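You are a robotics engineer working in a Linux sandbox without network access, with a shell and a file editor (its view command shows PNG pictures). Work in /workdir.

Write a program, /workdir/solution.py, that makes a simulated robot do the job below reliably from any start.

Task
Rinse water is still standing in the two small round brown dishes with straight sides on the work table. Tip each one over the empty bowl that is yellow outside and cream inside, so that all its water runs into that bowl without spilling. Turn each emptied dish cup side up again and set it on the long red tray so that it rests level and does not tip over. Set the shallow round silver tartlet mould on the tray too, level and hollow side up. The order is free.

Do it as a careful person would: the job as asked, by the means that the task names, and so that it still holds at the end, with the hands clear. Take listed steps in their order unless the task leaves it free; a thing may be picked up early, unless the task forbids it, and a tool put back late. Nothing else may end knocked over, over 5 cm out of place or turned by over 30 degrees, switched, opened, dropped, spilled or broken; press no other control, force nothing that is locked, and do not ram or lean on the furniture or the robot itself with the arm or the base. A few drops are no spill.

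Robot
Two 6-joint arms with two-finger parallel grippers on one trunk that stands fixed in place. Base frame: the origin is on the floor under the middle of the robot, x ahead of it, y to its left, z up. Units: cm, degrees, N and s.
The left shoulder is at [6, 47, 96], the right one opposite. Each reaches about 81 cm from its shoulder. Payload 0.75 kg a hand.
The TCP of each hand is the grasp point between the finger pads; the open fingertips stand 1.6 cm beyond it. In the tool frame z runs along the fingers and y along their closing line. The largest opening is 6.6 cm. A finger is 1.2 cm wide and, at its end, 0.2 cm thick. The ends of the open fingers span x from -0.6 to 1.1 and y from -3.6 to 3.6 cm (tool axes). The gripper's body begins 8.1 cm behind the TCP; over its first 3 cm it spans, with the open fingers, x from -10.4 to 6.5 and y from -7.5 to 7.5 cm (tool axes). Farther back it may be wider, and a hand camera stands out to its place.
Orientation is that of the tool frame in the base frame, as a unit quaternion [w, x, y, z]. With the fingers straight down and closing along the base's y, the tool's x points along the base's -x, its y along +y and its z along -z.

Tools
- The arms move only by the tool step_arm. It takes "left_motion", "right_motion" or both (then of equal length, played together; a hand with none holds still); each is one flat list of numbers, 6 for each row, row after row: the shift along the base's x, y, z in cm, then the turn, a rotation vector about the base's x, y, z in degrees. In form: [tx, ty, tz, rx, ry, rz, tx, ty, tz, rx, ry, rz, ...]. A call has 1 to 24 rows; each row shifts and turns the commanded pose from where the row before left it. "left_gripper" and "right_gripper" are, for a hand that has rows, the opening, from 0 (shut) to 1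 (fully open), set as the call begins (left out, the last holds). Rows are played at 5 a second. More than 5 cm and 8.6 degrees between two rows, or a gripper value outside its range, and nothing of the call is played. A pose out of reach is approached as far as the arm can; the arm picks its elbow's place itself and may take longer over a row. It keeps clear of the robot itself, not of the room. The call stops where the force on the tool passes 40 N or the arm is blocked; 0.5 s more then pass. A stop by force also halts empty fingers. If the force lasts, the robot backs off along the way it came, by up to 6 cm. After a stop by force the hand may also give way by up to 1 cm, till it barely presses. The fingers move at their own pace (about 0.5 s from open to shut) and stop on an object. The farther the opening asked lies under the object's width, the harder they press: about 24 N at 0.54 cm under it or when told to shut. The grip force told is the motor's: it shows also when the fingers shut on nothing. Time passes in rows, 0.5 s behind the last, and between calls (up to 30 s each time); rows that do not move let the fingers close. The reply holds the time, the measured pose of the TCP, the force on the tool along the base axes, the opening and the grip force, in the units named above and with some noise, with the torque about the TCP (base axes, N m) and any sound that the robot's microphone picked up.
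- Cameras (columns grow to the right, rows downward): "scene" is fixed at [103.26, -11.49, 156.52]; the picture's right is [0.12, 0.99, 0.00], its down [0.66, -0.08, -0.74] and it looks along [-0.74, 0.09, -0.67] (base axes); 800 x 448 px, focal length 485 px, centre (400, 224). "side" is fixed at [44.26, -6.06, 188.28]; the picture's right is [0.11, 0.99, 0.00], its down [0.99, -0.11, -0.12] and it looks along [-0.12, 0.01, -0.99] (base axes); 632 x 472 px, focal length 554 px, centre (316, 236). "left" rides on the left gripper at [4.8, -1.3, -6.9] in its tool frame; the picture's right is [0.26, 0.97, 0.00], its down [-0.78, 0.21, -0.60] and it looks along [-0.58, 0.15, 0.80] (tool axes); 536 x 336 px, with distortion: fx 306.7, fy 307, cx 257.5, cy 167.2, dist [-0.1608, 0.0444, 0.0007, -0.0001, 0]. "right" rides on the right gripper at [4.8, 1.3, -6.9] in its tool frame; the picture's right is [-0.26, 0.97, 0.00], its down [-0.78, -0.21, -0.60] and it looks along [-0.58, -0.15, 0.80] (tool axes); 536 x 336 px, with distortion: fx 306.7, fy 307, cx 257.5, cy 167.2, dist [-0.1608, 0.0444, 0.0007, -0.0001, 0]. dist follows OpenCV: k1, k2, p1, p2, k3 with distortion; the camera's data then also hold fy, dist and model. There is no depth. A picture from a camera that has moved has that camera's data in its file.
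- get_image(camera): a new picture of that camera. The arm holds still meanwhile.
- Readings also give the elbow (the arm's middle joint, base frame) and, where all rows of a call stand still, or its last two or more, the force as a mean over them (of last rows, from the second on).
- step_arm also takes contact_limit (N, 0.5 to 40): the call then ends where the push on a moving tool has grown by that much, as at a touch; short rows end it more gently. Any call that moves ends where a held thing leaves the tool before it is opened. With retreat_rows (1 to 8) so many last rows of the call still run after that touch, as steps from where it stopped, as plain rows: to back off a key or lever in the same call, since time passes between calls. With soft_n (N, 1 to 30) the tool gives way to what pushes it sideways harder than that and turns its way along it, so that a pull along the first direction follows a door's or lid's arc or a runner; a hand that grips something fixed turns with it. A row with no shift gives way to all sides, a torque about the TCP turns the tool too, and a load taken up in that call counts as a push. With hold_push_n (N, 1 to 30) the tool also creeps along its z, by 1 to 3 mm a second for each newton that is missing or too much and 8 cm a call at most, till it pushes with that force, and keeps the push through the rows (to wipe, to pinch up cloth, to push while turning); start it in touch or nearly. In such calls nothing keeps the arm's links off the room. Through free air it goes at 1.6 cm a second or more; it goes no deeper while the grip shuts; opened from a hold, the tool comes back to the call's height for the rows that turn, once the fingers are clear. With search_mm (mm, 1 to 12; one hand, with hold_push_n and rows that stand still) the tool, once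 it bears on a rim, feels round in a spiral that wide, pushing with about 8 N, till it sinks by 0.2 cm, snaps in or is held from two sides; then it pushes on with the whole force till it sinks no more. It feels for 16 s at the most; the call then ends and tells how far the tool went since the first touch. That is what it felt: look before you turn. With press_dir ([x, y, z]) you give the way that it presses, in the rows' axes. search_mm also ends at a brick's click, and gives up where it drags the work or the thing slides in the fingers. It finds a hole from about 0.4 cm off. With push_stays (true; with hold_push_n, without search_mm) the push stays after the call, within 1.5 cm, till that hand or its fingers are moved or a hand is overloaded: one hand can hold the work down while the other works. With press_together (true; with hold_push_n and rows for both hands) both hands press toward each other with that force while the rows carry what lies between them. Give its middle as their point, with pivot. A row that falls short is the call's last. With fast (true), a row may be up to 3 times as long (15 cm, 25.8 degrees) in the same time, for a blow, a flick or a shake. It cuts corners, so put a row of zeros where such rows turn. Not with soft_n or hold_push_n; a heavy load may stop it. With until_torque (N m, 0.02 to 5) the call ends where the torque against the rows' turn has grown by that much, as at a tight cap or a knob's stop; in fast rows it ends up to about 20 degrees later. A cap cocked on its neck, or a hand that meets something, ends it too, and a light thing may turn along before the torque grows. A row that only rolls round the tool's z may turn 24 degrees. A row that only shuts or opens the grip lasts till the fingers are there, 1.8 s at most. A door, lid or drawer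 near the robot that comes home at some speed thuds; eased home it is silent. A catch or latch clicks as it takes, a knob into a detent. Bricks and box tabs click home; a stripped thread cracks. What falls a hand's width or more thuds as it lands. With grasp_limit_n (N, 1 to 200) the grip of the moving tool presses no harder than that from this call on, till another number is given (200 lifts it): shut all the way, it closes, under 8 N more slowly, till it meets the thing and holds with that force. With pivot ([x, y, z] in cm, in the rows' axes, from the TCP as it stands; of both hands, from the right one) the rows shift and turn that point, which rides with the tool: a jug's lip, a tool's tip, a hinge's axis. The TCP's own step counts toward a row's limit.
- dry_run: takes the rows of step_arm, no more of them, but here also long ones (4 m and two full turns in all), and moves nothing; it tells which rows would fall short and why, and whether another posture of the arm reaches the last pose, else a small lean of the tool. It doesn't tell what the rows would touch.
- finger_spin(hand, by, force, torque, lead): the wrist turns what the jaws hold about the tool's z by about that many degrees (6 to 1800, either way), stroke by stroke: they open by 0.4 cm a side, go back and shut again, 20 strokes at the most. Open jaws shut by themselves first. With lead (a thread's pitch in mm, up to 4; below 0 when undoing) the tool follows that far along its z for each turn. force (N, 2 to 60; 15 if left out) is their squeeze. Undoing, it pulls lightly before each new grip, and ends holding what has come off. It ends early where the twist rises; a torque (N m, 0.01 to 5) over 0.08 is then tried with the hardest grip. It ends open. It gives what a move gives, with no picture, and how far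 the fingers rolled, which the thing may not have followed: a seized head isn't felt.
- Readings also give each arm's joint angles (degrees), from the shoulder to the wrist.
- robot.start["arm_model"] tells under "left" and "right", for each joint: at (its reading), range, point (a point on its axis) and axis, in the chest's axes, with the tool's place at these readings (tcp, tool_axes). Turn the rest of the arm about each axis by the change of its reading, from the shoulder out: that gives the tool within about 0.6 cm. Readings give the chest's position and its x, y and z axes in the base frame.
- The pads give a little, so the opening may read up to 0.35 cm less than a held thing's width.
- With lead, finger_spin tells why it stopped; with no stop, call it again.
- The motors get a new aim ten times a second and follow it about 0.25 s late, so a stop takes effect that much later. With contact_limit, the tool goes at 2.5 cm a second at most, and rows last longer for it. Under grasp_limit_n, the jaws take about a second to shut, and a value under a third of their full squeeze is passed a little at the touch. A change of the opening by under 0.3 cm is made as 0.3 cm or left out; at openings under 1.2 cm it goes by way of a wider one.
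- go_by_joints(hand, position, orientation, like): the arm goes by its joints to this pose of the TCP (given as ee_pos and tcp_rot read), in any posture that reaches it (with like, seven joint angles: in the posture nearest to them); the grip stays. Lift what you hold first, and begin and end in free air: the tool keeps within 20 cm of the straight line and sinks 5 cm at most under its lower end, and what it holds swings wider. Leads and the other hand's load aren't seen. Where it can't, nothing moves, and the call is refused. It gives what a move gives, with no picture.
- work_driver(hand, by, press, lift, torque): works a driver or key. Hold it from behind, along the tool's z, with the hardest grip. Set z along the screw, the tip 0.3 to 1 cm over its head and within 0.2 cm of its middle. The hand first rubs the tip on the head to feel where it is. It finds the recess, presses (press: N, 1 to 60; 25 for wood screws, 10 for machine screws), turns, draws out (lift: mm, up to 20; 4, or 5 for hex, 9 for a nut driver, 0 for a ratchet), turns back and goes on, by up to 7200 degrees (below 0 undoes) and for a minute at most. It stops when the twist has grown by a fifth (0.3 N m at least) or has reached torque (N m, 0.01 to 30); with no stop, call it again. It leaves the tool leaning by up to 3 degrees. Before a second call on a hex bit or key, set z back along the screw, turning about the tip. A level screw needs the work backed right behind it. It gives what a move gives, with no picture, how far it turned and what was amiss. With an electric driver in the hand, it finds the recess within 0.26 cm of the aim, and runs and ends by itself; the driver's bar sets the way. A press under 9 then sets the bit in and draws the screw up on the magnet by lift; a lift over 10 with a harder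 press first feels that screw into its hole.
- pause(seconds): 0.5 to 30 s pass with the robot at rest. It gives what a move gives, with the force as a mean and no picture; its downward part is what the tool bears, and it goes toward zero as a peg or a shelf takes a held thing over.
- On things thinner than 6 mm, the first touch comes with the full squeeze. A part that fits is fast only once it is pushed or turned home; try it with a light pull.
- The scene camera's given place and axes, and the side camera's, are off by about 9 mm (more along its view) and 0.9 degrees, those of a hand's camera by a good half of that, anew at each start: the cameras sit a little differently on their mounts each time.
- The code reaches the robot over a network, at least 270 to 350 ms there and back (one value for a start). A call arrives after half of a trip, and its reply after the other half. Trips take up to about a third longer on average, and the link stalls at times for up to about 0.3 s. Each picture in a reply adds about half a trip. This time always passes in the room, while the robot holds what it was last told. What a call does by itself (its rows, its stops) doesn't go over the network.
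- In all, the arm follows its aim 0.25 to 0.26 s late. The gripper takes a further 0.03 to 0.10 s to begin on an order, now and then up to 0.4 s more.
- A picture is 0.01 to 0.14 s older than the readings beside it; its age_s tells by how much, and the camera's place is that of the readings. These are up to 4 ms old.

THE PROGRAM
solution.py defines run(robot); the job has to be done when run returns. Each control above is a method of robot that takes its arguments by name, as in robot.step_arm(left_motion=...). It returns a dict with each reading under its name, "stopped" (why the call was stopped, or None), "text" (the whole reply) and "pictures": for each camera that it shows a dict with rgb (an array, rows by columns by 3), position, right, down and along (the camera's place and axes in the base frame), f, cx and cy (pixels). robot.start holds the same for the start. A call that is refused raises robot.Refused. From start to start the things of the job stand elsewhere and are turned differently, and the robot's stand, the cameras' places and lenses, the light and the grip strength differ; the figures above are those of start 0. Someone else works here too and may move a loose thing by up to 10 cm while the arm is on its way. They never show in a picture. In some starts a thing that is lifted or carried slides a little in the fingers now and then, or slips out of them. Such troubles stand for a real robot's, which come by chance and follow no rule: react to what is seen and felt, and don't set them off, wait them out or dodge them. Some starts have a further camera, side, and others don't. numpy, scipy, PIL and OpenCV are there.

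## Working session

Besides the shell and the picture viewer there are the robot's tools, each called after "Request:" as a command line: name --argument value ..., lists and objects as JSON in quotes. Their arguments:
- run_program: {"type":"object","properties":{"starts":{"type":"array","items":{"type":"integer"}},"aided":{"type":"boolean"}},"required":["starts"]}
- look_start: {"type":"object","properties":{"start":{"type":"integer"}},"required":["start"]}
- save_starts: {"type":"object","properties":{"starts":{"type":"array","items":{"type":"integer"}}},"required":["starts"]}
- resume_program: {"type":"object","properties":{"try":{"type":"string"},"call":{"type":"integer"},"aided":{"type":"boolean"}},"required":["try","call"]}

Start 0 reads:
t: 0.0
left_ee_pos: [26.25, 12.53, 110.65]
left_tcp_rot: [-0.004, 0.0, 1.0, 0.003]
left_wrist_force: [0.1, 0.2, -0.9]
left_ft_torque: [-0.01, 0.01, 0.01]
left_finger_gap: 6.6
left_finger_force: 0.0
left_joint angles: [59.5, 9.4, 0.0, 69.1, 0.1, 102.1, 59.6]
left_elbow: [11.4, 37.67, 124.6]
right_ee_pos: [27.54, -9.14, 110.52]
right_tcp_rot: [-0.004, -0.001, 1.0, -0.006]
right_wrist_force: [0.1, -1.1, -1.1]
right_ft_torque: [0.04, -0.05, -0.02]
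right_finger_gap: 6.6
right_finger_force: 0.0
right_joint angles: [60.4, 17.8, 0.0, 57.2, 0.0, 105.8, 60.3]
right_elbow: [13.39, -34.1, 122.72]
chest position: [-0.01, -0.0, 96.0]
chest axes: [[1.0, 0.0004, 0.0], [-0.0004, 1.0, 0.0], [0.0, 0.0, 1.0]]
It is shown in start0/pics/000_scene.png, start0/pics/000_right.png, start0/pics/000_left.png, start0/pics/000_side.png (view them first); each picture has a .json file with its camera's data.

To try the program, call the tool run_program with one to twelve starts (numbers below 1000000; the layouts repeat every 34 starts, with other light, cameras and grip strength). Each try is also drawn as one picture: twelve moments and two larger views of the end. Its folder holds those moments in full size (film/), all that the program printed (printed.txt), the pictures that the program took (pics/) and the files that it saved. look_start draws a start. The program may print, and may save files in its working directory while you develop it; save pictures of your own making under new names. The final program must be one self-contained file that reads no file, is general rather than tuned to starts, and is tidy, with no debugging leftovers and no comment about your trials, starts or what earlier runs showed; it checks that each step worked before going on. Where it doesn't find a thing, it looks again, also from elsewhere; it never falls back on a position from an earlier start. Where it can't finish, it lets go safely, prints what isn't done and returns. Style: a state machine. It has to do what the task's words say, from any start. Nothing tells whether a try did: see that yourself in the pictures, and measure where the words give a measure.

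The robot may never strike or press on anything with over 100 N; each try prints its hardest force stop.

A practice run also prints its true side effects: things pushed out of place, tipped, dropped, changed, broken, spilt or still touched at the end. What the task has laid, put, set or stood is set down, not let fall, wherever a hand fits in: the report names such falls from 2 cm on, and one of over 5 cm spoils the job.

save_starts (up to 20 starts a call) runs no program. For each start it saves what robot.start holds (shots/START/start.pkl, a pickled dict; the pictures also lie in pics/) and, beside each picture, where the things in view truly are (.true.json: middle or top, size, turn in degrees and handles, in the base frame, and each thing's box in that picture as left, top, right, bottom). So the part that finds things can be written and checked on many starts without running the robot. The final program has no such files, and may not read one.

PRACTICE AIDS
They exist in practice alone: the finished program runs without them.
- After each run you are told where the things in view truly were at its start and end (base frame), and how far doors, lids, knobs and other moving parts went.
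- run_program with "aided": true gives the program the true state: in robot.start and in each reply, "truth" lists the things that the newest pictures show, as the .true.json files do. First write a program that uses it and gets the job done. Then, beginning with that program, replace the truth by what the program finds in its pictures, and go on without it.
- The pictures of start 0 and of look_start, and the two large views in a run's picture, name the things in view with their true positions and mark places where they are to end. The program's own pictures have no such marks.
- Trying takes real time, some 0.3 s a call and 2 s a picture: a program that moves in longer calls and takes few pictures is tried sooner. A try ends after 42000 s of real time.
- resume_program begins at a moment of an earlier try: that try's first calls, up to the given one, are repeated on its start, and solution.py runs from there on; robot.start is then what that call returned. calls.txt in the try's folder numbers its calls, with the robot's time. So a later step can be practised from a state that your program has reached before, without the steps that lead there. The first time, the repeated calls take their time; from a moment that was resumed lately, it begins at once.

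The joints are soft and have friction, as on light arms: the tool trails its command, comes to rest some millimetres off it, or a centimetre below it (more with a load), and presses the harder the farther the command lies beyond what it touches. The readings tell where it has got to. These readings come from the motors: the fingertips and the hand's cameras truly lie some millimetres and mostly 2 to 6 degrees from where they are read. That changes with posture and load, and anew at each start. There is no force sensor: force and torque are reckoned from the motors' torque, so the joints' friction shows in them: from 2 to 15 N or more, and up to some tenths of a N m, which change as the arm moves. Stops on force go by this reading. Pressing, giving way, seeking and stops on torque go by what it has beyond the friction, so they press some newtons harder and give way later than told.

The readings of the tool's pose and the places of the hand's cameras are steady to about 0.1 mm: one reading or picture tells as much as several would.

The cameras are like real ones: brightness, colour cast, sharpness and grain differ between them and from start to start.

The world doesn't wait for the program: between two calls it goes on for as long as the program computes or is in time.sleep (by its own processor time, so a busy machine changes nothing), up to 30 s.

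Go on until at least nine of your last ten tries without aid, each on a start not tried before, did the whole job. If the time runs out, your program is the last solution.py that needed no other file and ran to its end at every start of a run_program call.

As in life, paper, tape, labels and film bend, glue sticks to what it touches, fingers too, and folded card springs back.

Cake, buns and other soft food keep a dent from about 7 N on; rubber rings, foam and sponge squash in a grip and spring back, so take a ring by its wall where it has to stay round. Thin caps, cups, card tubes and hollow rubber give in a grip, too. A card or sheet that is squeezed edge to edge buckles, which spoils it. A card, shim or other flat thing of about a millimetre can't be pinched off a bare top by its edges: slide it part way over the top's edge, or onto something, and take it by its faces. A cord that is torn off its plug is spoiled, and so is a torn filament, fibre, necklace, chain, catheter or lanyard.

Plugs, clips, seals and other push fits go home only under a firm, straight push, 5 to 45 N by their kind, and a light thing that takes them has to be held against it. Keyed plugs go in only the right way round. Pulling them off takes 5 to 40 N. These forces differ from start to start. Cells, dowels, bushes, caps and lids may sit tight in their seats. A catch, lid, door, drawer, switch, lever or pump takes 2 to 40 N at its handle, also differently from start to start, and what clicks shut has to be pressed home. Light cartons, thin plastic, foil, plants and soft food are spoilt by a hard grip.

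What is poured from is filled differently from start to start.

```bash
cd /workdir && ls -laR . | head -50 && cat start0/pics/*.json && nproc && free -g && python3 -c "import numpy, scipy, cv2, PIL, sys; print(sys.version, numpy.__version__, scipy.__version__, cv2.__version__, PIL.__version__)"
```

```text
.:
total 16
drwxr-xr-x  4 agent agent 4096 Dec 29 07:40 .
drwxr-xr-x 22 root  root  4096 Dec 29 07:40 ..
drwxr-xr-x  2 agent agent 4096 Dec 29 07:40 pics
drwxr-xr-x  3 agent agent 4096 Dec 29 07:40 start0

./pics:
total 8
drwxr-xr-x 2 agent agent 4096 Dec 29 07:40 .
drwxr-xr-x 4 agent agent 4096 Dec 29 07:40 ..

./start0:
total 12
drwxr-xr-x 3 agent agent 4096 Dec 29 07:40 .
drwxr-xr-x 4 agent agent 4096 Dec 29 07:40 ..
drwxr-xr-x 2 agent agent 4096 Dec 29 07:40 pics

./start0/pics:
total 1380
drwxr-xr-x 2 agent agent   4096 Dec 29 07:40 .
drwxr-xr-x 3 agent agent   4096 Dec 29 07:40 ..
-rw-r--r-- 1 agent agent    272 Jan  1  1970 000_left.json
-rw-r--r-- 1 agent agent 240735 Jan  1  1970 000_left.png
-rw-r--r-- 1 agent agent    274 Jan  1  1970 000_right.json
-rw-r--r-- 1 agent agent 233819 Jan  1  1970 000_right.png
-rw-r--r-- 1 agent agent    195 Jan  1  1970 000_scene.json
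-rw-r--r-- 1 agent agent 512968 Jan  1  1970 000_scene.png
-rw-r--r-- 1 agent agent    195 Jan  1  1970 000_side.json
-rw-r--r-- 1 agent agent 390933 Jan  1  1970 000_side.png
{"position": [21.53, 11.17, 117.7], "right": [-0.2574, 0.9663, 0.0093], "down": [0.7787, 0.2017, 0.5941], "along": [0.5722, 0.16, -0.8044], "f": 306.7, "cx": 257.5, "cy": 167.2, "fy": 307.0, "dist": [-0.1608, 0.0444, 0.0007, -0.0001, 0], "model": "radial", "age_s": 0.044}{"position": [22.76, -7.85, 117.55], "right": [0.2534, 0.9673, -0.012], "down": [0.7798, -0.1969, 0.5942], "along": [0.5724, -0.16, -0.8042], "f": 306.7, "cx": 257.5, "cy": 167.2, "fy": 307.0, "dist": [-0.1608, 0.0444, 0.0007, -0.0001, 0], "model": "radial", "age_s": 0.029}{"position": [103.26, -11.49, 156.52], "right": [0.1198, 0.9928, 0.0], "down": [0.6645, -0.0802, -0.743], "along": [-0.7376, 0.089, -0.6693], "f": 484.7, "cx": 400.0, "cy": 224.0, "age_s": 0.041}{"position": [44.26, -6.06, 188.28], "right": [0.1106, 0.9939, 0.0], "down": [0.9866, -0.1097, -0.1211], "along": [-0.1203, 0.0134, -0.9926], "f": 554.3, "cx": 316.0, "cy": 236.0, "age_s": 0.041}2
               total        used        free      shared  buff/cache   available
Mem:               3           0           3           0           0           3
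Swap:              0           0           0
3.13.15 (main, Aug  5 2026, 12:25:43) [GCC 15.3.0] 2.3.5 1.16.1 4.12.0 12.3.0
```

View /workdir/start0/pics/000_scene.png

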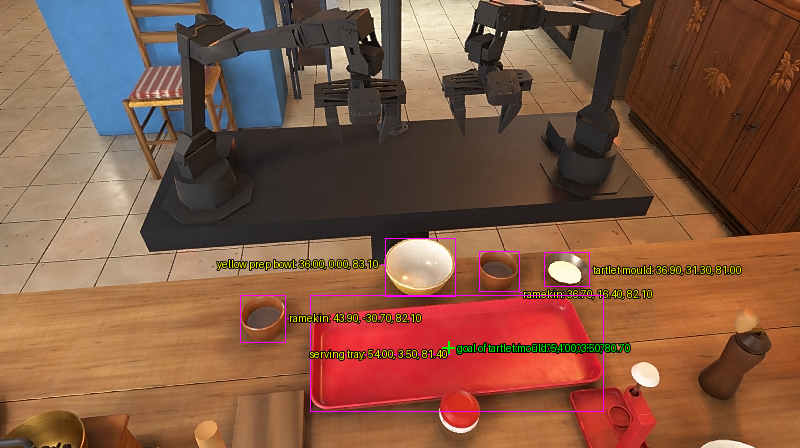

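View /workdir/start0/pics/000_side.png

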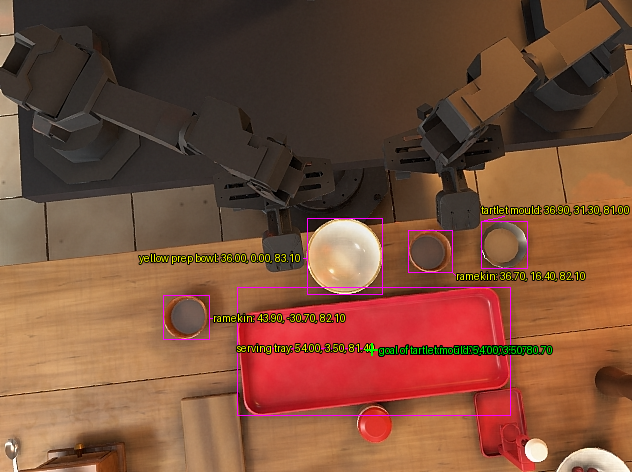

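View /workdir/start0/pics/000_left.png

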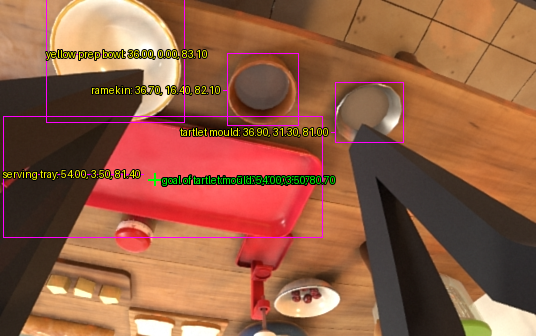

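View /workdir/start0/pics/000_right.png

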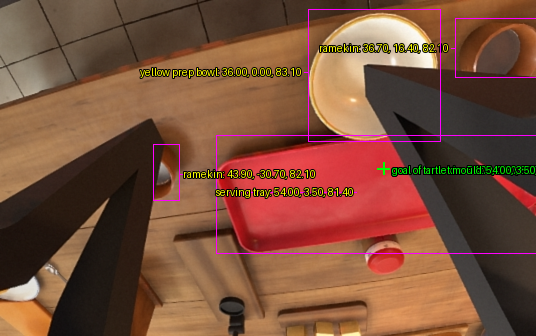

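Request:
save_starts --starts '[0,1,2,3,4,5,6,7,8,9,10,11,12,13,14,15,16,17,18,19]'

```text
shots/0: start.pkl, pics/000_scene.true.json, pics/000_right.true.json, pics/000_left.true.json, pics/000_side.true.json
shots/1: start.pkl, pics/000_scene.true.json, pics/000_right.true.json, pics/000_left.true.json, pics/000_side.true.json
shots/2: start.pkl, pics/000_scene.true.json, pics/000_right.true.json, pics/000_left.true.json, pics/000_side.true.json
shots/3: start.pkl, pics/000_scene.true.json, pics/000_right.true.json, pics/000_left.true.json, pics/000_side.true.json
shots/4: start.pkl, pics/000_scene.true.json, pics/000_right.true.json, pics/000_left.true.json, pics/000_side.true.json
shots/5: start.pkl, pics/000_scene.true.json, pics/000_right.true.json, pics/000_left.true.json, pics/000_side.true.json
shots/6: start.pkl, pics/000_scene.true.json, pics/000_right.true.json, pics/000_left.true.json, pics/000_side.true.json
shots/7: start.pkl, pics/000_scene.true.json, pics/000_right.true.json, pics/000_left.true.json, pics/000_side.true.json
shots/8: start.pkl, pics/000_scene.true.json, pics/000_right.true.json, pics/000_left.true.json, pics/000_side.true.json
shots/9: start.pkl, pics/000_scene.true.json, pics/000_right.true.json, pics/000_left.true.json, pics/000_side.true.json
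shots/10: start.pkl, pics/000_scene.true.json, pics/000_right.true.json, pics/000_left.true.json, pics/000_side.true.json
shots/11: start.pkl, pics/000_scene.true.json, pics/000_right.true.json, pics/000_left.true.json, pics/000_side.true.json
shots/12: start.pkl, pics/000_scene.true.json, pics/000_right.true.json, pics/000_left.true.json, pics/000_side.true.json
shots/13: start.pkl, pics/000_scene.true.json, pics/000_right.true.json, pics/000_left.true.json, pics/000_side.true.json
shots/14: start.pkl, pics/000_scene.true.json, pics/000_right.true.json, pics/000_left.true.json, pics/000_side.true.json
shots/15: start.pkl, pics/000_scene.true.json, pics/000_right.true.json, pics/000_left.true.json, pics/000_side.true.json
shots/16: start.pkl, pics/000_scene.true.json, pics/000_right.true.json, pics/000_left.true.json, pics/000_side.true.json
shots/17: start.pkl, pics/000_scene.true.json, pics/000_right.true.json, pics/000_left.true.json, pics/000_side.true.json
shots/18: start.pkl, pics/000_scene.true.json, pics/000_right.true.json, pics/000_left.true.json, pics/000_side.true.json
shots/19: start.pkl, pics/000_scene.true.json, pics/000_right.true.json, pics/000_left.true.json, pics/000_side.true.json
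```

```bash
cd /workdir && ls -R shots/0 && cat shots/0/pics/000_scene.true.json && echo && python3 -c "
import pickle, numpy as np
s=pickle.load(open('shots/0/start.pkl','rb'))
for k,v in s.items():
    if k=='pictures':
        for c,p in v.items():
            print(c,{kk:(vv.shape if hasattr(vv,'shape') and np.ndim(vv)>1 else vv) for kk,vv in p.items()})
    else: print(k,':',v)
"
```

```text
shots/0:
pics
start.pkl

shots/0/pics:
000_left.json
000_left.png
000_left.true.json
000_right.json
000_right.png
000_right.true.json
000_scene.json
000_scene.png
000_scene.true.json
000_side.json
000_side.png
000_side.true.json
{"time_s": 0.0, "things": [{"name": "ramekin", "centre": [36.7, 16.4, 82.1], "size": [8.2, 8.2, 4.2], "yaw": 91.0, "tilt": 0, "foot_top_z": [80.0, 84.2], "box": [479, 251, 519, 291]}, {"name": "yellow prep bowl", "centre": [36.0, 0.0, 83.1], "size": [14.0, 13.3, 6.1], "yaw": 90.0, "tilt": 0, "foot_top_z": [80.0, 86.1], "box": [385, 238, 455, 296]}, {"name": "serving tray", "centre": [54.0, 3.5, 81.4], "size": [19.0, 50.0, 2.8], "yaw": -180.0, "tilt": 0, "foot_top_z": [80.0, 82.8], "box": [310, 295, 603, 411]}, {"name": "ramekin", "centre": [43.9, -30.7, 82.1], "size": [8.2, 8.2, 4.2], "yaw": -96.0, "tilt": 0, "foot_top_z": [80.0, 84.2], "box": [240, 295, 285, 342]}, {"name": "tartlet mould", "centre": [36.9, 31.3, 81.0], "size": [9.2, 8.0, 1.9], "yaw": -76.0, "tilt": 0, "foot_top_z": [80.0, 81.9], "box": [544, 252, 589, 286]}]}
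stopped : None
text : t: 0.0
left_ee_pos: [26.25, 12.53, 110.65]
left_tcp_rot: [-0.004, 0.0, 1.0, 0.003]
left_wrist_force: [0.1, 0.2, -0.9]
left_ft_torque: [-0.01, 0.01, 0.01]
left_finger_gap: 6.6
left_finger_force: 0.0
left_joint angles: [59.5, 9.4, 0.0, 69.1, 0.1, 102.1, 59.6]
left_elbow: [11.4, 37.67, 124.6]
right_ee_pos: [27.54, -9.14, 110.52]
right_tcp_rot: [-0.004, -0.001, 1.0, -0.006]
right_wrist_force: [0.1, -1.1, -1.1]
right_ft_torque: [0.04, -0.05, -0.02]
right_finger_gap: 6.6
right_finger_force: 0.0
right_joint angles: [60.4, 17.8, 0.0, 57.2, 0.0, 105.8, 60.3]
right_elbow: [13.39, -34.1, 122.72]
chest position: [-0.01, -0.0, 96.0]
chest axes: [[1.0, 0.0004, 0.0], [-0.0004, 1.0, 0.0], [0.0, 0.0, 1.0]]
t : 0.0
left_ee_pos : [26.25, 12.53, 110.65]
left_tcp_rot : [-0.004, 0.0, 1.0, 0.003]
left_wrist_force : [0.1, 0.2, -0.9]
left_ft_torque : [-0.01, 0.01, 0.01]
left_finger_gap : 6.6
left_finger_force : 0.0
left_joint angles : [59.5, 9.4, 0.0, 69.1, 0.1, 102.1, 59.6]
left_elbow : [11.4, 37.67, 124.6]
right_ee_pos : [27.54, -9.14, 110.52]
right_tcp_rot : [-0.004, -0.001, 1.0, -0.006]
right_wrist_force : [0.1, -1.1, -1.1]
right_ft_torque : [0.04, -0.05, -0.02]
right_finger_gap : 6.6
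right_finger_force : 0.0
right_joint angles : [60.4, 17.8, 0.0, 57.2, 0.0, 105.8, 60.3]
right_elbow : [13.39, -34.1, 122.72]
chest position : [-0.01, -0.0, 96.0]
chest axes : [[1.0, 0.0004, 0.0], [-0.0004, 1.0, 0.0], [0.0, 0.0, 1.0]]
scene {'position': array([103.26, -11.49, 156.52]), 'right': array([0.1198, 0.9928, 0.    ]), 'down': array([ 0.6645, -0.0802, -0.743 ]), 'along': array([-0.7376,  0.089 , -0.6693]), 'f': 484.7, 'cx': 400.0, 'cy': 224.0, 'age_s': 0.041, 'rgb': (448, 800, 3)}
right {'position': array([ 22.76,  -7.85, 117.55]), 'right': array([ 0.2534,  0.9673, -0.012 ]), 'down': array([ 0.7798, -0.1969,  0.5942]), 'along': array([ 0.5724, -0.16  , -0.8042]), 'f': 306.7, 'cx': 257.5, 'cy': 167.2, 'fy': 307.0, 'dist': array([-1.608e-01,  4.440e-02,  7.000e-04, -1.000e-04,  0.000e+00]), 'model': 'radial', 'age_s': 0.029, 'rgb': (336, 536, 3)}
left {'position': array([ 21.53,  11.17, 117.7 ]), 'right': array([-0.2574,  0.9663,  0.0093]), 'down': array([0.7787, 0.2017, 0.5941]), 'along': array([ 0.5722,  0.16  , -0.8044]), 'f': 306.7, 'cx': 257.5, 'cy': 167.2, 'fy': 307.0, 'dist': array([-1.608e-01,  4.440e-02,  7.000e-04, -1.000e-04,  0.000e+00]), 'model': 'radial', 'age_s': 0.044, 'rgb': (336, 536, 3)}
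side {'position': array([ 44.26,  -6.06, 188.28]), 'right': array([0.1106, 0.9939, 0.    ]), 'down': array([ 0.9866, -0.1097, -0.1211]), 'along': array([-0.1203,  0.0134, -0.9926]), 'f': 554.3, 'cx': 316.0, 'cy': 236.0, 'age_s': 0.041, 'rgb': (472, 632, 3)}
arm_model : {'left': {'at': [59.55, 9.4, 0.0, 69.05, 0.14, 102.13, 59.55], 'range': [[-175.0, 175.0], [-104.0, 70.0], [0.0, 0.0], [2.0, 178.0], [-175.0, 175.0], [-105.0, 126.0], [-175.0, 175.0]], 'point': [[6.0, 47.0, -4.8], [6.0, 47.0, 0.0], [6.0, 47.0, 0.0], [11.46, 37.71, 28.62], [21.39, 20.82, 32.63], [26.36, 12.37, 34.63], [26.28, 12.45, 24.15]], 'axis': [[0.0, 0.0, -1.0], [0.8621, 0.5068, 0.0], [0.0, 0.0, 0.0], [0.8621, 0.5068, 0.0], [-0.4965, 0.8446, -0.2001], [0.8623, 0.5064, -0.0025], [0.0073, -0.0075, 0.9999]], 'slides': [False, False, False, False, False, False, False], 'tcp': [26.22, 12.52, 14.65], 'tool_axes': [[-1.0, -0.0004, 0.0065], [-0.0003, 1.0, 0.0075], [-0.0065, 0.0075, -1.0]]}, 'right': {'at': [60.37, 17.84, 0.0, 57.15, 0.03, 105.79, 60.26], 'range': [[-175.0, 175.0], [-104.0, 70.0], [0.0, 0.0], [2.0, 178.0], [-175.0, 175.0], [-105.0, 126.0], [-175.0, 175.0]], 'point': [[6.0, -47.0, -4.81], [6.0, -47.0, 0.0], [6.0, -47.0, 0.0], [13.35, -34.08, 26.73], [22.9, -17.29, 31.91], [27.67, -8.9, 34.5], [27.6, -9.02, 24.03]], 'axis': [[0.0, 0.0, 1.0], [-0.8692, 0.4944, 0.0], [0.0, 0.0, 0.0], [-0.8692, 0.4944, 0.0], [0.4775, 0.8396, 0.259], [-0.8693, 0.4943, 0.0006], [-0.0072, -0.0116, -0.9999]], 'slides': [False, False, False, False, False, False, False], 'tcp': [27.54, -9.13, 14.53], 'tool_axes': [[-1.0, -0.0013, 0.0065], [-0.0014, 0.9999, -0.0116], [-0.0064, -0.0116, -0.9999]]}}
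```

Request:
save_starts --starts '[20,21,22,23,24,25,26,27,28,29,30,31,32,33,34,35,36,37,38,39]'

```text
shots/20: start.pkl, pics/000_scene.true.json, pics/000_right.true.json, pics/000_left.true.json, pics/000_side.true.json
shots/21: start.pkl, pics/000_scene.true.json, pics/000_right.true.json, pics/000_left.true.json, pics/000_side.true.json
shots/22: start.pkl, pics/000_scene.true.json, pics/000_right.true.json, pics/000_left.true.json, pics/000_side.true.json
shots/23: start.pkl, pics/000_scene.true.json, pics/000_right.true.json, pics/000_left.true.json, pics/000_side.true.json
shots/24: start.pkl, pics/000_scene.true.json, pics/000_right.true.json, pics/000_left.true.json, pics/000_side.true.json
shots/25: start.pkl, pics/000_scene.true.json, pics/000_right.true.json, pics/000_left.true.json, pics/000_side.true.json
shots/26: start.pkl, pics/000_scene.true.json, pics/000_right.true.json, pics/000_left.true.json, pics/000_side.true.json
shots/27: start.pkl, pics/000_scene.true.json, pics/000_right.true.json, pics/000_left.true.json, pics/000_side.true.json
shots/28: start.pkl, pics/000_scene.true.json, pics/000_right.true.json, pics/000_left.true.json, pics/000_side.true.json
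shots/29: start.pkl, pics/000_scene.true.json, pics/000_right.true.json, pics/000_left.true.json, pics/000_side.true.json
shots/30: start.pkl, pics/000_scene.true.json, pics/000_right.true.json, pics/000_left.true.json, pics/000_side.true.json
shots/31: start.pkl, pics/000_scene.true.json, pics/000_right.true.json, pics/000_left.true.json, pics/000_side.true.json
shots/32: start.pkl, pics/000_scene.true.json, pics/000_right.true.json, pics/000_left.true.json, pics/000_side.true.json
shots/33: start.pkl, pics/000_scene.true.json, pics/000_right.true.json, pics/000_left.true.json, pics/000_side.true.json
shots/34: start.pkl, pics/000_scene.true.json, pics/000_right.true.json, pics/000_left.true.json, pics/000_side.true.json
shots/35: start.pkl, pics/000_scene.true.json, pics/000_right.true.json, pics/000_left.true.json, pics/000_side.true.json
shots/36: start.pkl, pics/000_scene.true.json, pics/000_right.true.json, pics/000_left.true.json, pics/000_side.true.json
shots/37: start.pkl, pics/000_scene.true.json, pics/000_right.true.json, pics/000_left.true.json, pics/000_side.true.json
shots/38: start.pkl, pics/000_scene.true.json, pics/000_right.true.json, pics/000_left.true.json, pics/000_side.true.json
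shots/39: start.pkl, pics/000_scene.true.json, pics/000_right.true.json, pics/000_left.true.json, pics/000_side.true.json
```

```bash
cd /workdir && python3 -c "
import pickle, json, numpy as np, os
for i in range(40):
    s=pickle.load(open(f'shots/{i}/start.pkl','rb'))
    t=json.load(open(f'shots/{i}/pics/000_scene.true.json'))['things']
    print(i, list(s['pictures']), 'chest',s['chest position'], np.round(np.degrees(np.arctan2(s['chest axes'][0][1],s['chest axes'][0][0])),1), 'L',s['left_ee_pos'],'R',s['right_ee_pos'], 'cam',s['pictures']['scene']['position'], s['pictures']['scene']['f'])
    for th in sorted(t,key=lambda a:a['name']):
        print('    ',th['name'],th['centre'],th['size'],th['yaw'],th['tilt'],th['foot_top_z'])
"
```

```text
0 ['scene', 'right', 'left', 'side'] chest [-0.01, -0.0, 96.0] 0.0 L [26.25, 12.53, 110.65] R [27.54, -9.14, 110.52] cam [103.26 -11.49 156.52] 484.7
     ramekin [36.7, 16.4, 82.1] [8.2, 8.2, 4.2] 91.0 0 [80.0, 84.2]
     ramekin [43.9, -30.7, 82.1] [8.2, 8.2, 4.2] -96.0 0 [80.0, 84.2]
     serving tray [54.0, 3.5, 81.4] [19.0, 50.0, 2.8] -180.0 0 [80.0, 82.8]
     tartlet mould [36.9, 31.3, 81.0] [9.2, 8.0, 1.9] -76.0 0 [80.0, 81.9]
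     yellow prep bowl [36.0, 0.0, 83.1] [14.0, 13.3, 6.1] 90.0 0 [80.0, 86.1]
1 ['scene', 'right', 'left', 'side'] chest [0.02, -0.02, 96.0] 0.0 L [31.27, 16.78, 110.65] R [28.34, -6.2, 110.55] cam [107.95  19.95 161.47] 601.5Traceback (most recent call last):
  File "<string>", line 8, in <module>
    print('    ',th['name'],th['centre'],th['size'],th['yaw'],th['tilt'],th['foot_top_z'])
                                         ~~^^^^^^^^
KeyError: 'size'
```

```bash
cd /workdir && cat shots/1/pics/000_scene.true.json; echo; python3 -c "
import pickle, json, numpy as np, os
for i in range(40):
    s=pickle.load(open(f'shots/{i}/start.pkl','rb'))
    t=json.load(open(f'shots/{i}/pics/000_scene.true.json'))['things']
    print(i, len(s['pictures']), 'chest',s['chest position'], np.round(np.degrees(np.arctan2(s['chest axes'][0][1],s['chest axes'][0][0])),1), 'L',s['left_ee_pos'],'R',s['right_ee_pos'], 'cam',s['pictures']['scene']['position'], s['pictures']['scene']['f'])
    print('    ',' | '.join(f\"{th['name'][:7]} {th.get('centre')} {th.get('size')} {th.get('yaw')}\" for th in sorted(t,key=lambda a:a['name'])))
"
```

```text
{"time_s": 0.0, "things": [{"name": "ramekin", "centre": [34.0, 11.0, 82.1], "size": [8.2, 8.2, 4.2], "yaw": -97.0, "tilt": 0, "foot_top_z": [80.0, 84.2], "box": [411, 279, 456, 326]}, {"name": "yellow prep bowl", "centre": [36.3, -2.2, 83.1], "size": [14.0, 13.3, 6.1], "yaw": 89.0, "tilt": 0, "foot_top_z": [80.0, 86.1], "box": [319, 259, 398, 325]}, {"name": "serving tray", "centre": [54.0, -1.5, 81.4], "size": [19.0, 50.0, 2.8], "yaw": 180.0, "tilt": 0, "foot_top_z": [80.0, 82.8], "box": [168, 314, 497, 448]}, {"name": "ramekin", "centre": [33.9, -23.1, 82.1], "size": [8.2, 8.2, 4.2], "yaw": 108.0, "tilt": 0, "foot_top_z": [80.0, 84.2], "box": [233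, 253, 277, 297]}, {"name": "tartlet mould", "centre": [42.3, 41.3, 81.0], "size": [9.2, 8.0, 1.9], "yaw": 109.0, "tilt": 0, "foot_top_z": [80.0, 81.9], "box": [580, 346, 637, 394]}, {"name": "cherry stoner plunger", "centre": [71.0, 21.0, 96.8], "handles": [[71.0, 21.0, 98.2]], "moves": "slides", "axis": [0.0, 0.0, -1.0], "now": -0.0, "shut_open": [0.0, 3.4], "box": [457, 438, 484, 448]}, {"name": "pepper mill crank", "centre": [65.0, 41.6, 95.5], "handles": [[65.0, 39.0, 99.0]], "moves": "turns", "axis": [0.0, 0.0, -1.0], "pivot": [65.0, 43.0, 95.0], "now": -0.0, "shut_open": [0.0, 360.0], "box": [619, 414, 666, 448]}]}
0 4 chest [-0.01, -0.0, 96.0] 0.0 L [26.25, 12.53, 110.65] R [27.54, -9.14, 110.52] cam [103.26 -11.49 156.52] 484.7
     ramekin [36.7, 16.4, 82.1] [8.2, 8.2, 4.2] 91.0 | ramekin [43.9, -30.7, 82.1] [8.2, 8.2, 4.2] -96.0 | serving [54.0, 3.5, 81.4] [19.0, 50.0, 2.8] -180.0 | tartlet [36.9, 31.3, 81.0] [9.2, 8.0, 1.9] -76.0 | yellow  [36.0, 0.0, 83.1] [14.0, 13.3, 6.1] 90.0
1 4 chest [0.02, -0.02, 96.0] 0.0 L [31.27, 16.78, 110.65] R [28.34, -6.2, 110.55] cam [107.95  19.95 161.47] 601.5
     cherry  [71.0, 21.0, 96.8] None None | pepper  [65.0, 41.6, 95.5] None None | ramekin [34.0, 11.0, 82.1] [8.2, 8.2, 4.2] -97.0 | ramekin [33.9, -23.1, 82.1] [8.2, 8.2, 4.2] 108.0 | serving [54.0, -1.5, 81.4] [19.0, 50.0, 2.8] 180.0 | tartlet [42.3, 41.3, 81.0] [9.2, 8.0, 1.9] 109.0 | yellow  [36.3, -2.2, 83.1] [14.0, 13.3, 6.1] 89.0
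2 4 chest [-0.0, -0.0, 96.0] 0.0 L [26.51, 11.89, 110.64] R [27.41, -9.53, 110.6] cam [ 73.9   41.25 174.91] 507.8
     ramekin [37.1, 13.7, 82.1] [8.2, 8.2, 4.2] -57.0 | ramekin [33.7, -33.3, 82.1] [8.2, 8.2, 4.2] -179.0 | serving [54.0, -1.5, 81.4] [19.0, 50.0, 2.8] 180.0 | tartlet [36.4, 36.7, 81.0] [9.2, 8.0, 1.9] -139.0 | yellow  [35.4, -7.4, 83.1] [14.0, 13.3, 6.1] -95.0
3 4 chest [-0.01, -0.0, 96.0] 0.0 L [30.8, 17.6, 112.84] R [27.5, -9.03, 110.6] cam [ 89.51  56.09 158.57] 514.5
     cherry  [71.0, 26.0, 96.8] None None | ramekin [36.0, 16.2, 82.1] [8.2, 8.2, 4.2] 102.0 | ramekin [35.0, -23.7, 82.1] [8.2, 8.2, 4.2] 29.0 | serving [54.0, 3.5, 81.4] [19.0, 50.0, 2.8] 180.0 | tartlet [39.4, 43.1, 81.0] [9.2, 8.0, 1.9] -98.0 | yellow  [35.5, -6.8, 83.1] [14.0, 13.3, 6.1] -97.0
4 4 chest [0.02, 0.01, 95.99] 0.0 L [30.57, 17.98, 110.67] R [28.39, -6.08, 110.56] cam [ 99.49 -42.92 156.49] 484.5
     ramekin [39.1, 17.3, 82.1] [8.2, 8.2, 4.2] -59.0 | ramekin [38.8, -31.5, 82.1] [8.2, 8.2, 4.2] -11.0 | serving [59.0, 3.5, 81.4] [19.0, 50.0, 2.8] 180.0 | tartlet [41.1, 43.9, 81.0] [9.2, 8.0, 1.9] 5.0 | yellow  [40.4, -4.0, 83.1] [14.0, 13.3, 6.1] 91.0
5 4 chest [0.02, -0.02, 95.99] 0.0 L [29.88, 19.06, 110.72] R [28.78, -3.79, 110.52] cam [ 52.26 -93.1  177.52] 615.4
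     cherry  [71.0, 26.0, 96.8] None None | ramekin [35.1, 23.5, 82.1] [8.2, 8.2, 4.2] -53.0 | ramekin [35.2, -25.9, 82.1] [8.2, 8.2, 4.2] 115.0 | serving [54.0, 3.5, 81.4] [19.0, 50.0, 2.8] 180.0 | tartlet [41.8, 45.5, 81.0] [9.2, 8.0, 1.9] 175.0 | yellow  [35.8, 3.3, 83.1] [14.0, 13.3, 6.1] 93.0
6 4 chest [-0.0, 0.02, 95.98] 0.0 L [26.16, 12.67, 110.65] R [27.54, -9.02, 110.6] cam [ 96.15  48.85 158.48] 588.0
     ramekin [33.7, 5.6, 82.1] [8.2, 8.2, 4.2] 171.0 | ramekin [35.0, -23.8, 82.1] [8.2, 8.2, 4.2] -168.0 | serving [54.0, -1.5, 81.4] [19.0, 50.0, 2.8] -180.0 | tartlet [35.6, 37.5, 81.0] [9.2, 8.0, 1.9] -110.0 | yellow  [35.4, -8.3, 83.1] [14.0, 13.3, 6.1] -174.0
7 4 chest [0.0, 0.01, 96.02] 0.0 L [26.37, 12.16, 110.63] R [27.54, -9.07, 110.51] cam [ 90.75  53.77 155.33] 466.7
     ramekin [41.6, 18.5, 82.1] [8.2, 8.2, 4.2] -14.0 | ramekin [41.7, -37.5, 82.1] [8.2, 8.2, 4.2] 3.0 | serving [59.0, -1.5, 81.4] [19.0, 50.0, 2.8] 180.0 | tartlet [55.8, 34.9, 81.0] [9.2, 8.0, 1.9] 2.0 | yellow  [41.0, -5.0, 83.1] [14.0, 13.3, 6.1] 90.0
8 4 chest [0.0, 0.0, 95.99] 0.0 L [31.54, 16.27, 110.61] R [27.46, -9.4, 113.08] cam [ 87.39  34.37 167.42] 500.9
     cherry  [71.0, 21.0, 96.8] None None | ramekin [36.5, 16.2, 82.1] [8.2, 8.2, 4.2] 165.0 | ramekin [44.3, -33.8, 82.1] [8.2, 8.2, 4.2] 152.0 | serving [54.0, -1.5, 81.4] [19.0, 50.0, 2.8] 180.0 | tartlet [46.0, 32.7, 81.0] [9.2, 8.0, 1.9] -150.0 | yellow  [36.0, -5.0, 83.1] [14.0, 13.3, 6.1] 90.0
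9 4 chest [-0.0, -0.01, 96.0] 0.0 L [29.06, 20.31, 110.66] R [27.06, -10.47, 110.64] cam [ 93.75   2.53 171.41] 506.9
     cherry  [71.0, 21.0, 96.8] None None | pepper  [65.0, 41.6, 95.5] None None | ramekin [34.6, 28.9, 82.1] [8.2, 8.2, 4.2] -108.0 | ramekin [36.5, -26.6, 82.1] [8.2, 8.2, 4.2] 32.0 | serving [54.0, -1.5, 81.4] [19.0, 50.0, 2.8] 180.0 | tartlet [50.5, 35.5, 81.0] [9.2, 8.0, 1.9] 171.0 | yellow  [36.0, -5.0, 83.1] [14.0, 13.3, 6.1] 90.0
10 4 chest [0.01, 0.01, 95.97] 0.0 L [31.02, 17.29, 112.92] R [27.0, -10.59, 110.68] cam [110.31  12.72 153.06] 559.2
     cherry  [71.0, 26.0, 96.8] None None | ramekin [34.8, 18.2, 82.1] [8.2, 8.2, 4.2] 2.0 | ramekin [41.2, -30.5, 82.1] [8.2, 8.2, 4.2] 61.0 | serving [54.0, 3.5, 81.4] [19.0, 50.0, 2.8] 180.0 | tartlet [38.2, 38.6, 81.0] [9.2, 8.0, 1.9] 32.0 | yellow  [35.8, -3.9, 83.1] [14.0, 13.3, 6.1] -94.0
11 4 chest [-0.01, 0.02, 95.99] 0.0 L [26.13, 12.73, 110.64] R [27.21, -10.08, 110.58] cam [ 43.8 -73.2 156.4] 480.5
     ramekin [37.2, 17.2, 82.1] [8.2, 8.2, 4.2] -53.0 | ramekin [41.0, -34.8, 82.1] [8.2, 8.2, 4.2] 66.0 | serving [54.0, -1.5, 81.4] [19.0, 50.0, 2.8] 180.0 | tartlet [53.8, 38.4, 81.0] [9.2, 8.0, 1.9] -83.0 | yellow  [36.0, -5.0, 83.1] [14.0, 13.3, 6.1] 90.0
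12 4 chest [-0.01, 0.01, 95.99] 0.0 L [31.09, 17.01, 110.63] R [28.31, -6.21, 110.49] cam [ 77.42  59.59 162.68] 529.6
     cherry  [71.0, 21.0, 96.8] None None | pepper  [65.0, 41.6, 95.5] None None | ramekin [36.0, 17.3, 82.1] [8.2, 8.2, 4.2] 24.0 | ramekin [34.0, -17.8, 82.1] [8.2, 8.2, 4.2] 30.0 | serving [54.0, -1.5, 81.4] [19.0, 50.0, 2.8] 180.0 | tartlet [48.0, 31.8, 81.0] [9.2, 8.0, 1.9] -113.0 | yellow  [35.5, 0.6, 83.1] [14.0, 13.3, 6.1] 178.0
13 4 chest [-0.01, 0.0, 95.99] 0.0 L [29.59, 19.59, 110.7] R [28.29, -6.41, 110.6] cam [113.96   8.55 149.27] 590.2
     cherry  [71.0, 21.0, 96.8] None None | pepper  [65.0, 41.6, 95.5] None None | ramekin [35.1, 21.5, 82.1] [8.2, 8.2, 4.2] -174.0 | ramekin [39.4, -33.8, 82.1] [8.2, 8.2, 4.2] -170.0 | serving [54.0, -1.5, 81.4] [19.0, 50.0, 2.8] 180.0 | tartlet [45.1, 39.3, 81.0] [9.2, 8.0, 1.9] -173.0 | yellow  [35.9, -2.1, 83.1] [14.0, 13.3, 6.1] 95.0
14 4 chest [-0.01, 0.01, 95.97] 0.0 L [30.46, 18.17, 113.34] R [28.17, -7.11, 110.57] cam [112.59 -11.23 151.3 ] 540.0
     cherry  [71.0, 26.0, 96.8] None None | ramekin [35.3, 28.9, 82.1] [8.2, 8.2, 4.2] -108.0 | ramekin [42.9, -29.9, 82.1] [8.2, 8.2, 4.2] 144.0 | serving [54.0, 3.5, 81.4] [19.0, 50.0, 2.8] 180.0 | tartlet [47.6, 42.8, 81.0] [9.2, 8.0, 1.9] -39.0 | yellow  [36.0, 0.0, 83.1] [14.0, 13.3, 6.1] 90.0
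15 4 chest [0.01, 0.01, 96.0] 0.0 L [27.53, 9.27, 110.53] R [27.79, -8.29, 110.5] cam [118.75  34.18 189.59] 615.4
     ramekin [34.2, 12.5, 82.1] [8.2, 8.2, 4.2] -74.0 | ramekin [45.7, -33.5, 82.1] [8.2, 8.2, 4.2] 153.0 | serving [54.0, -1.5, 81.4] [19.0, 50.0, 2.8] 180.0 | tartlet [49.4, 32.6, 81.0] [9.2, 8.0, 1.9] 44.0 | yellow  [36.0, -5.0, 83.1] [14.0, 13.3, 6.1] 90.0
16 4 chest [-0.01, 0.02, 95.98] 0.0 L [26.03, 12.91, 110.63] R [27.08, -10.34, 110.64] cam [109.85   2.86 157.15] 573.2
     ramekin [33.6, 19.9, 82.1] [8.2, 8.2, 4.2] -16.0 | ramekin [36.2, -28.2, 82.1] [8.2, 8.2, 4.2] -93.0 | serving [54.0, -1.5, 81.4] [19.0, 50.0, 2.8] 180.0 | tartlet [50.7, 40.8, 81.0] [9.2, 8.0, 1.9] 147.0 | yellow  [36.0, -5.0, 83.1] [14.0, 13.3, 6.1] 90.0
17 4 chest [-0.02, -0.01, 96.02] 0.0 L [30.03, 18.81, 110.64] R [27.82, -8.17, 110.57] cam [ 92.45  -4.21 172.  ] 495.4
     cherry  [71.0, 26.0, 96.8] None None | ramekin [33.5, 17.6, 82.1] [8.2, 8.2, 4.2] 174.0 | ramekin [35.6, -31.1, 82.1] [8.2, 8.2, 4.2] -34.0 | serving [54.0, 3.5, 81.4] [19.0, 50.0, 2.8] 180.0 | tartlet [41.2, 38.8, 81.0] [9.2, 8.0, 1.9] 3.0 | yellow  [36.0, 0.0, 83.1] [14.0, 13.3, 6.1] 90.0
18 4 chest [0.01, 0.0, 96.0] 0.0 L [30.92, 17.21, 110.6] R [27.85, -8.07, 110.6] cam [122.22   7.33 195.56] 615.4
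     cherry  [71.0, 21.0, 96.8] None None | ramekin [37.8, 11.7, 82.1] [8.2, 8.2, 4.2] 155.0 | ramekin [37.2, -29.6, 82.1] [8.2, 8.2, 4.2] 162.0 | serving [54.0, -1.5, 81.4] [19.0, 50.0, 2.8] 180.0 | tartlet [39.2, 42.1, 81.0] [9.2, 8.0, 1.9] -55.0 | yellow  [36.0, -5.0, 83.1] [14.0, 13.3, 6.1] 90.0
19 4 chest [0.01, -0.0, 96.01] 0.0 L [26.62, 11.66, 110.67] R [27.25, -9.95, 110.61] cam [102.71  64.23 184.5 ] 615.4
     ramekin [35.7, 15.3, 82.1] [8.2, 8.2, 4.2] 57.0 | ramekin [35.1, -37.8, 82.1] [8.2, 8.2, 4.2] 105.0 | serving [54.0, -1.5, 81.4] [19.0, 50.0, 2.8] 180.0 | tartlet [42.4, 33.2, 81.0] [9.2, 8.0, 1.9] -8.0 | yellow  [35.4, -11.0, 83.1] [14.0, 13.3, 6.1] -174.0
20 4 chest [0.02, 0.0, 96.0] 0.0 L [31.0, 17.22, 110.65] R [27.38, -9.63, 112.92] cam [ 78.49 -55.58 154.54] 457.2
     cherry  [71.0, 21.0, 96.8] None None | pepper  [65.0, 41.6, 95.5] None None | ramekin [36.8, 16.7, 82.1] [8.2, 8.2, 4.2] 100.0 | ramekin [34.1, -18.7, 82.1] [8.2, 8.2, 4.2] 20.0 | serving [54.0, -1.5, 81.4] [19.0, 50.0, 2.8] 180.0 | tartlet [55.6, 30.9, 81.0] [9.2, 8.0, 1.9] 39.0 | yellow  [35.8, -1.8, 83.1] [14.0, 13.3, 6.1] -176.0
21 4 chest [0.02, 0.0, 95.98] 0.0 L [27.51, 9.31, 110.54] R [27.54, -9.24, 113.19] cam [ 82.5   35.96 173.2 ] 453.9
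     ramekin [35.1, 13.2, 82.1] [8.2, 8.2, 4.2] -176.0 | ramekin [39.6, -38.4, 82.1] [8.2, 8.2, 4.2] -50.0 | serving [54.0, -1.5, 81.4] [19.0, 50.0, 2.8] 180.0 | tartlet [54.6, 33.5, 81.0] [9.2, 8.0, 1.9] 61.0 | yellow  [36.0, -5.0, 83.1] [14.0, 13.3, 6.1] 90.0
22 4 chest [-0.0, -0.01, 95.99] 0.0 L [27.21, 10.22, 112.72] R [27.83, -8.16, 110.6] cam [ 88.13  61.87 145.97] 459.2
     ramekin [35.9, 13.1, 82.1] [8.2, 8.2, 4.2] -125.0 | ramekin [33.9, -27.1, 82.1] [8.2, 8.2, 4.2] 160.0 | serving [54.0, -1.5, 81.4] [19.0, 50.0, 2.8] 180.0 | tartlet [54.0, 34.3, 81.0] [9.2, 8.0, 1.9] 99.0 | yellow  [35.5, -4.5, 83.1] [14.0, 13.3, 6.1] -85.0
23 4 chest [-0.01, 0.02, 95.99] 0.0 L [31.35, 16.57, 110.69] R [27.94, -7.83, 110.57] cam [ 34.57 -72.12 148.67] 490.2
     cherry  [71.0, 21.0, 96.8] None None | pepper  [65.0, 41.6, 95.5] None None | ramekin [36.4, 21.5, 82.1] [8.2, 8.2, 4.2] -123.0 | ramekin [37.3, -29.3, 82.1] [8.2, 8.2, 4.2] 48.0 | serving [54.0, -1.5, 81.4] [19.0, 50.0, 2.8] 180.0 | tartlet [42.6, 36.5, 81.0] [9.2, 8.0, 1.9] -130.0 | yellow  [36.0, -5.0, 83.1] [14.0, 13.3, 6.1] 90.0
24 4 chest [0.0, -0.02, 96.01] 0.0 L [27.22, 10.12, 110.63] R [26.91, -10.94, 110.62] cam [ 72.32  50.72 170.98] 495.9
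     ramekin [34.2, 9.8, 82.1] [8.2, 8.2, 4.2] 122.0 | ramekin [48.6, -33.8, 82.1] [8.2, 8.2, 4.2] -62.0 | serving [54.0, -1.5, 81.4] [19.0, 50.0, 2.8] -180.0 | tartlet [41.3, 35.1, 81.0] [9.2, 8.0, 1.9] -48.0 | yellow  [35.6, -5.4, 83.1] [14.0, 13.3, 6.1] -90.0
25 4 chest [-0.02, -0.0, 96.0] 0.0 L [25.97, 12.84, 110.61] R [27.99, -7.64, 110.57] cam [ 80.76 -46.15 162.18] 467.8
     ramekin [35.6, 16.6, 82.1] [8.2, 8.2, 4.2] 152.0 | ramekin [38.1, -32.2, 82.1] [8.2, 8.2, 4.2] -107.0 | serving [54.0, -1.5, 81.4] [19.0, 50.0, 2.8] -180.0 | tartlet [43.3, 32.9, 81.0] [9.2, 8.0, 1.9] -70.0 | yellow  [36.0, -5.0, 83.1] [14.0, 13.3, 6.1] 90.0
26 4 chest [-0.01, -0.0, 96.01] 0.0 L [30.94, 17.42, 110.62] R [28.02, -7.61, 110.58] cam [ 86.91  -1.81 174.83] 497.1
     cherry  [71.0, 21.0, 96.8] None None | ramekin [35.5, 17.4, 82.1] [8.2, 8.2, 4.2] 33.0 | ramekin [33.4, -30.9, 82.1] [8.2, 8.2, 4.2] -97.0 | serving [54.0, -1.5, 81.4] [19.0, 50.0, 2.8] 180.0 | tartlet [37.2, 33.5, 81.0] [9.2, 8.0, 1.9] -152.0 | yellow  [36.0, -5.0, 83.1] [14.0, 13.3, 6.1] 90.0
27 4 chest [0.01, 0.0, 96.01] 0.0 L [27.27, 9.97, 110.65] R [27.04, -10.52, 110.56] cam [ 80.87 -44.4  168.76] 491.0
     ramekin [34.7, 12.3, 82.1] [8.2, 8.2, 4.2] 19.0 | ramekin [46.1, -35.3, 82.1] [8.2, 8.2, 4.2] 53.0 | serving [54.0, -1.5, 81.4] [19.0, 50.0, 2.8] 180.0 | tartlet [44.8, 32.7, 81.0] [9.2, 8.0, 1.9] 75.0 | yellow  [36.0, -5.0, 83.1] [14.0, 13.3, 6.1] 90.0
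28 4 chest [0.02, -0.01, 96.0] 0.0 L [25.69, 13.56, 113.82] R [27.0, -10.53, 110.58] cam [107.78  25.61 151.97] 529.2
     ramekin [36.4, 9.2, 82.1] [8.2, 8.2, 4.2] 49.0 | ramekin [33.2, -28.1, 82.1] [8.2, 8.2, 4.2] 177.0 | serving [54.0, -1.5, 81.4] [19.0, 50.0, 2.8] 180.0 | tartlet [49.6, 36.2, 81.0] [9.2, 8.0, 1.9] 4.0 | yellow  [36.0, -5.0, 83.1] [14.0, 13.3, 6.1] 90.0
29 4 chest [-0.01, -0.02, 95.99] 0.0 L [26.37, 12.13, 110.64] R [27.48, -9.21, 110.54] cam [ 97.33  52.65 196.24] 615.4
     ramekin [33.9, 19.0, 82.1] [8.2, 8.2, 4.2] -173.0 | ramekin [38.3, -32.6, 82.1] [8.2, 8.2, 4.2] 1.0 | serving [54.0, -1.5, 81.4] [19.0, 50.0, 2.8] 180.0 | tartlet [48.9, 34.8, 81.0] [9.2, 8.0, 1.9] -2.0 | yellow  [35.0, -1.7, 83.1] [14.0, 13.3, 6.1] 179.0
30 4 chest [0.01, -0.02, 95.99] 0.0 L [30.15, 18.67, 110.64] R [28.63, -4.73, 110.57] cam [ 74.43 -37.66 174.67] 484.3
     cherry  [71.0, 26.0, 96.8] None None | ramekin [35.5, 24.0, 82.1] [8.2, 8.2, 4.2] 13.0 | ramekin [42.4, -31.5, 82.1] [8.2, 8.2, 4.2] -101.0 | serving [54.0, 3.5, 81.4] [19.0, 50.0, 2.8] 180.0 | tartlet [45.8, 45.9, 81.0] [9.2, 8.0, 1.9] -25.0 | yellow  [36.0, 0.0, 83.1] [14.0, 13.3, 6.1] 90.0
31 4 chest [0.0, -0.01, 96.0] 0.0 L [31.28, 16.77, 110.69] R [28.45, -5.67, 110.51] cam [115.14  25.75 156.88] 552.2
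     ramekin [42.0, 18.1, 82.1] [8.2, 8.2, 4.2] 63.0 | ramekin [42.4, -32.3, 82.1] [8.2, 8.2, 4.2] 94.0 | serving [59.0, 3.5, 81.4] [19.0, 50.0, 2.8] -180.0 | tartlet [54.5, 44.4, 81.0] [9.2, 8.0, 1.9] 171.0 | yellow  [41.0, 0.0, 83.1] [14.0, 13.3, 6.1] 90.0
32 4 chest [-0.01, 0.02, 96.01] 0.0 L [31.03, 17.17, 110.64] R [27.58, -9.06, 110.55] cam [ 99.13  -1.08 168.1 ] 582.3
     cherry  [71.0, 21.0, 96.8] None None | pepper  [65.0, 41.6, 95.5] None None | ramekin [38.4, 13.4, 82.1] [8.2, 8.2, 4.2] 79.0 | ramekin [33.7, -23.0, 82.1] [8.2, 8.2, 4.2] 99.0 | serving [54.0, -1.5, 81.4] [19.0, 50.0, 2.8] 180.0 | tartlet [35.0, 34.0, 81.0] [9.2, 8.0, 1.9] 32.0 | yellow  [36.0, -5.0, 83.1] [14.0, 13.3, 6.1] 90.0
33 4 chest [-0.0, 0.01, 96.01] 0.0 L [29.88, 19.08, 110.67] R [27.66, -8.71, 110.59] cam [135.48  -1.71 180.54] 615.4
     ramekin [41.9, 17.1, 82.1] [8.2, 8.2, 4.2] -77.0 | ramekin [43.5, -19.5, 82.1] [8.2, 8.2, 4.2] 179.0 | serving [59.0, 3.5, 81.4] [19.0, 50.0, 2.8] 180.0 | tartlet [42.2, 30.5, 81.0] [9.2, 8.0, 1.9] 180.0 | yellow  [41.0, 0.0, 83.1] [14.0, 13.3, 6.1] 90.0
34 4 chest [0.01, 0.0, 96.01] 0.0 L [26.23, 12.48, 110.64] R [28.22, -6.83, 110.49] cam [ 88.93 -41.09 157.3 ] 487.0
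     ramekin [36.7, 16.4, 82.1] [8.2, 8.2, 4.2] 91.0 | ramekin [43.9, -30.7, 82.1] [8.2, 8.2, 4.2] -96.0 | serving [54.0, 3.5, 81.4] [19.0, 50.0, 2.8] -180.0 | tartlet [36.9, 31.3, 81.0] [9.2, 8.0, 1.9] -76.0 | yellow  [36.0, 0.0, 83.1] [14.0, 13.3, 6.1] 90.0
35 4 chest [0.01, -0.0, 96.0] 0.0 L [31.16, 17.02, 110.64] R [27.12, -10.28, 110.63] cam [ 80.89 100.17 181.55] 615.4
     cherry  [71.0, 21.0, 96.8] None None | pepper  [65.0, 41.6, 95.5] None None | ramekin [34.0, 11.0, 82.1] [8.2, 8.2, 4.2] -97.0 | ramekin [33.9, -23.1, 82.1] [8.2, 8.2, 4.2] 108.0 | serving [54.0, -1.5, 81.4] [19.0, 50.0, 2.8] 180.0 | tartlet [42.3, 41.3, 81.0] [9.2, 8.0, 1.9] 109.0 | yellow  [36.3, -2.2, 83.1] [14.0, 13.3, 6.1] 89.0
36 4 chest [0.01, 0.01, 96.0] 0.0 L [25.97, 13.03, 110.63] R [27.92, -7.98, 110.57] cam [ 98.82 -14.38 165.22] 554.7
     ramekin [37.1, 13.7, 82.1] [8.2, 8.2, 4.2] -57.0 | ramekin [33.7, -33.3, 82.1] [8.2, 8.2, 4.2] -179.0 | serving [54.0, -1.5, 81.4] [19.0, 50.0, 2.8] 180.0 | tartlet [36.4, 36.7, 81.0] [9.2, 8.0, 1.9] -139.0 | yellow  [35.4, -7.4, 83.1] [14.0, 13.3, 6.1] -95.0
37 4 chest [0.01, 0.01, 96.0] 0.0 L [25.95, 13.01, 110.65] R [28.21, -6.65, 110.57] cam [ 67.02  66.35 165.35] 445.8
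     ramekin [36.0, 16.2, 82.1] [8.2, 8.2, 4.2] 102.0 | ramekin [35.0, -23.7, 82.1] [8.2, 8.2, 4.2] 29.0 | serving [54.0, 3.5, 81.4] [19.0, 50.0, 2.8] 180.0 | tartlet [39.4, 43.1, 81.0] [9.2, 8.0, 1.9] -98.0 | yellow  [35.5, -6.8, 83.1] [14.0, 13.3, 6.1] -97.0
38 4 chest [0.01, 0.0, 95.99] 0.0 L [31.48, 16.28, 110.65] R [28.18, -6.92, 110.62] cam [105.1   20.51 168.95] 615.4
     ramekin [39.1, 17.3, 82.1] [8.2, 8.2, 4.2] -59.0 | ramekin [38.8, -31.5, 82.1] [8.2, 8.2, 4.2] -11.0 | serving [59.0, 3.5, 81.4] [19.0, 50.0, 2.8] 180.0 | tartlet [41.1, 43.9, 81.0] [9.2, 8.0, 1.9] 5.0 | yellow  [40.4, -4.0, 83.1] [14.0, 13.3, 6.1] 91.0
39 4 chest [-0.0, -0.01, 95.99] 0.0 L [27.71, 22.05, 114.4] R [30.09, -47.03, 115.82] cam [ 82.28  73.19 203.64] 559.2
     ramekin [35.1, 23.5, 82.1] [8.2, 8.2, 4.2] -53.0 | ramekin [35.2, -25.9, 82.1] [8.2, 8.2, 4.2] 115.0 | serving [54.0, 3.5, 81.4] [19.0, 50.0, 2.8] 180.0 | tartlet [41.8, 45.5, 81.0] [9.2, 8.0, 1.9] 175.0 | yellow  [35.8, 3.3, 83.1] [14.0, 13.3, 6.1] 93.0
```

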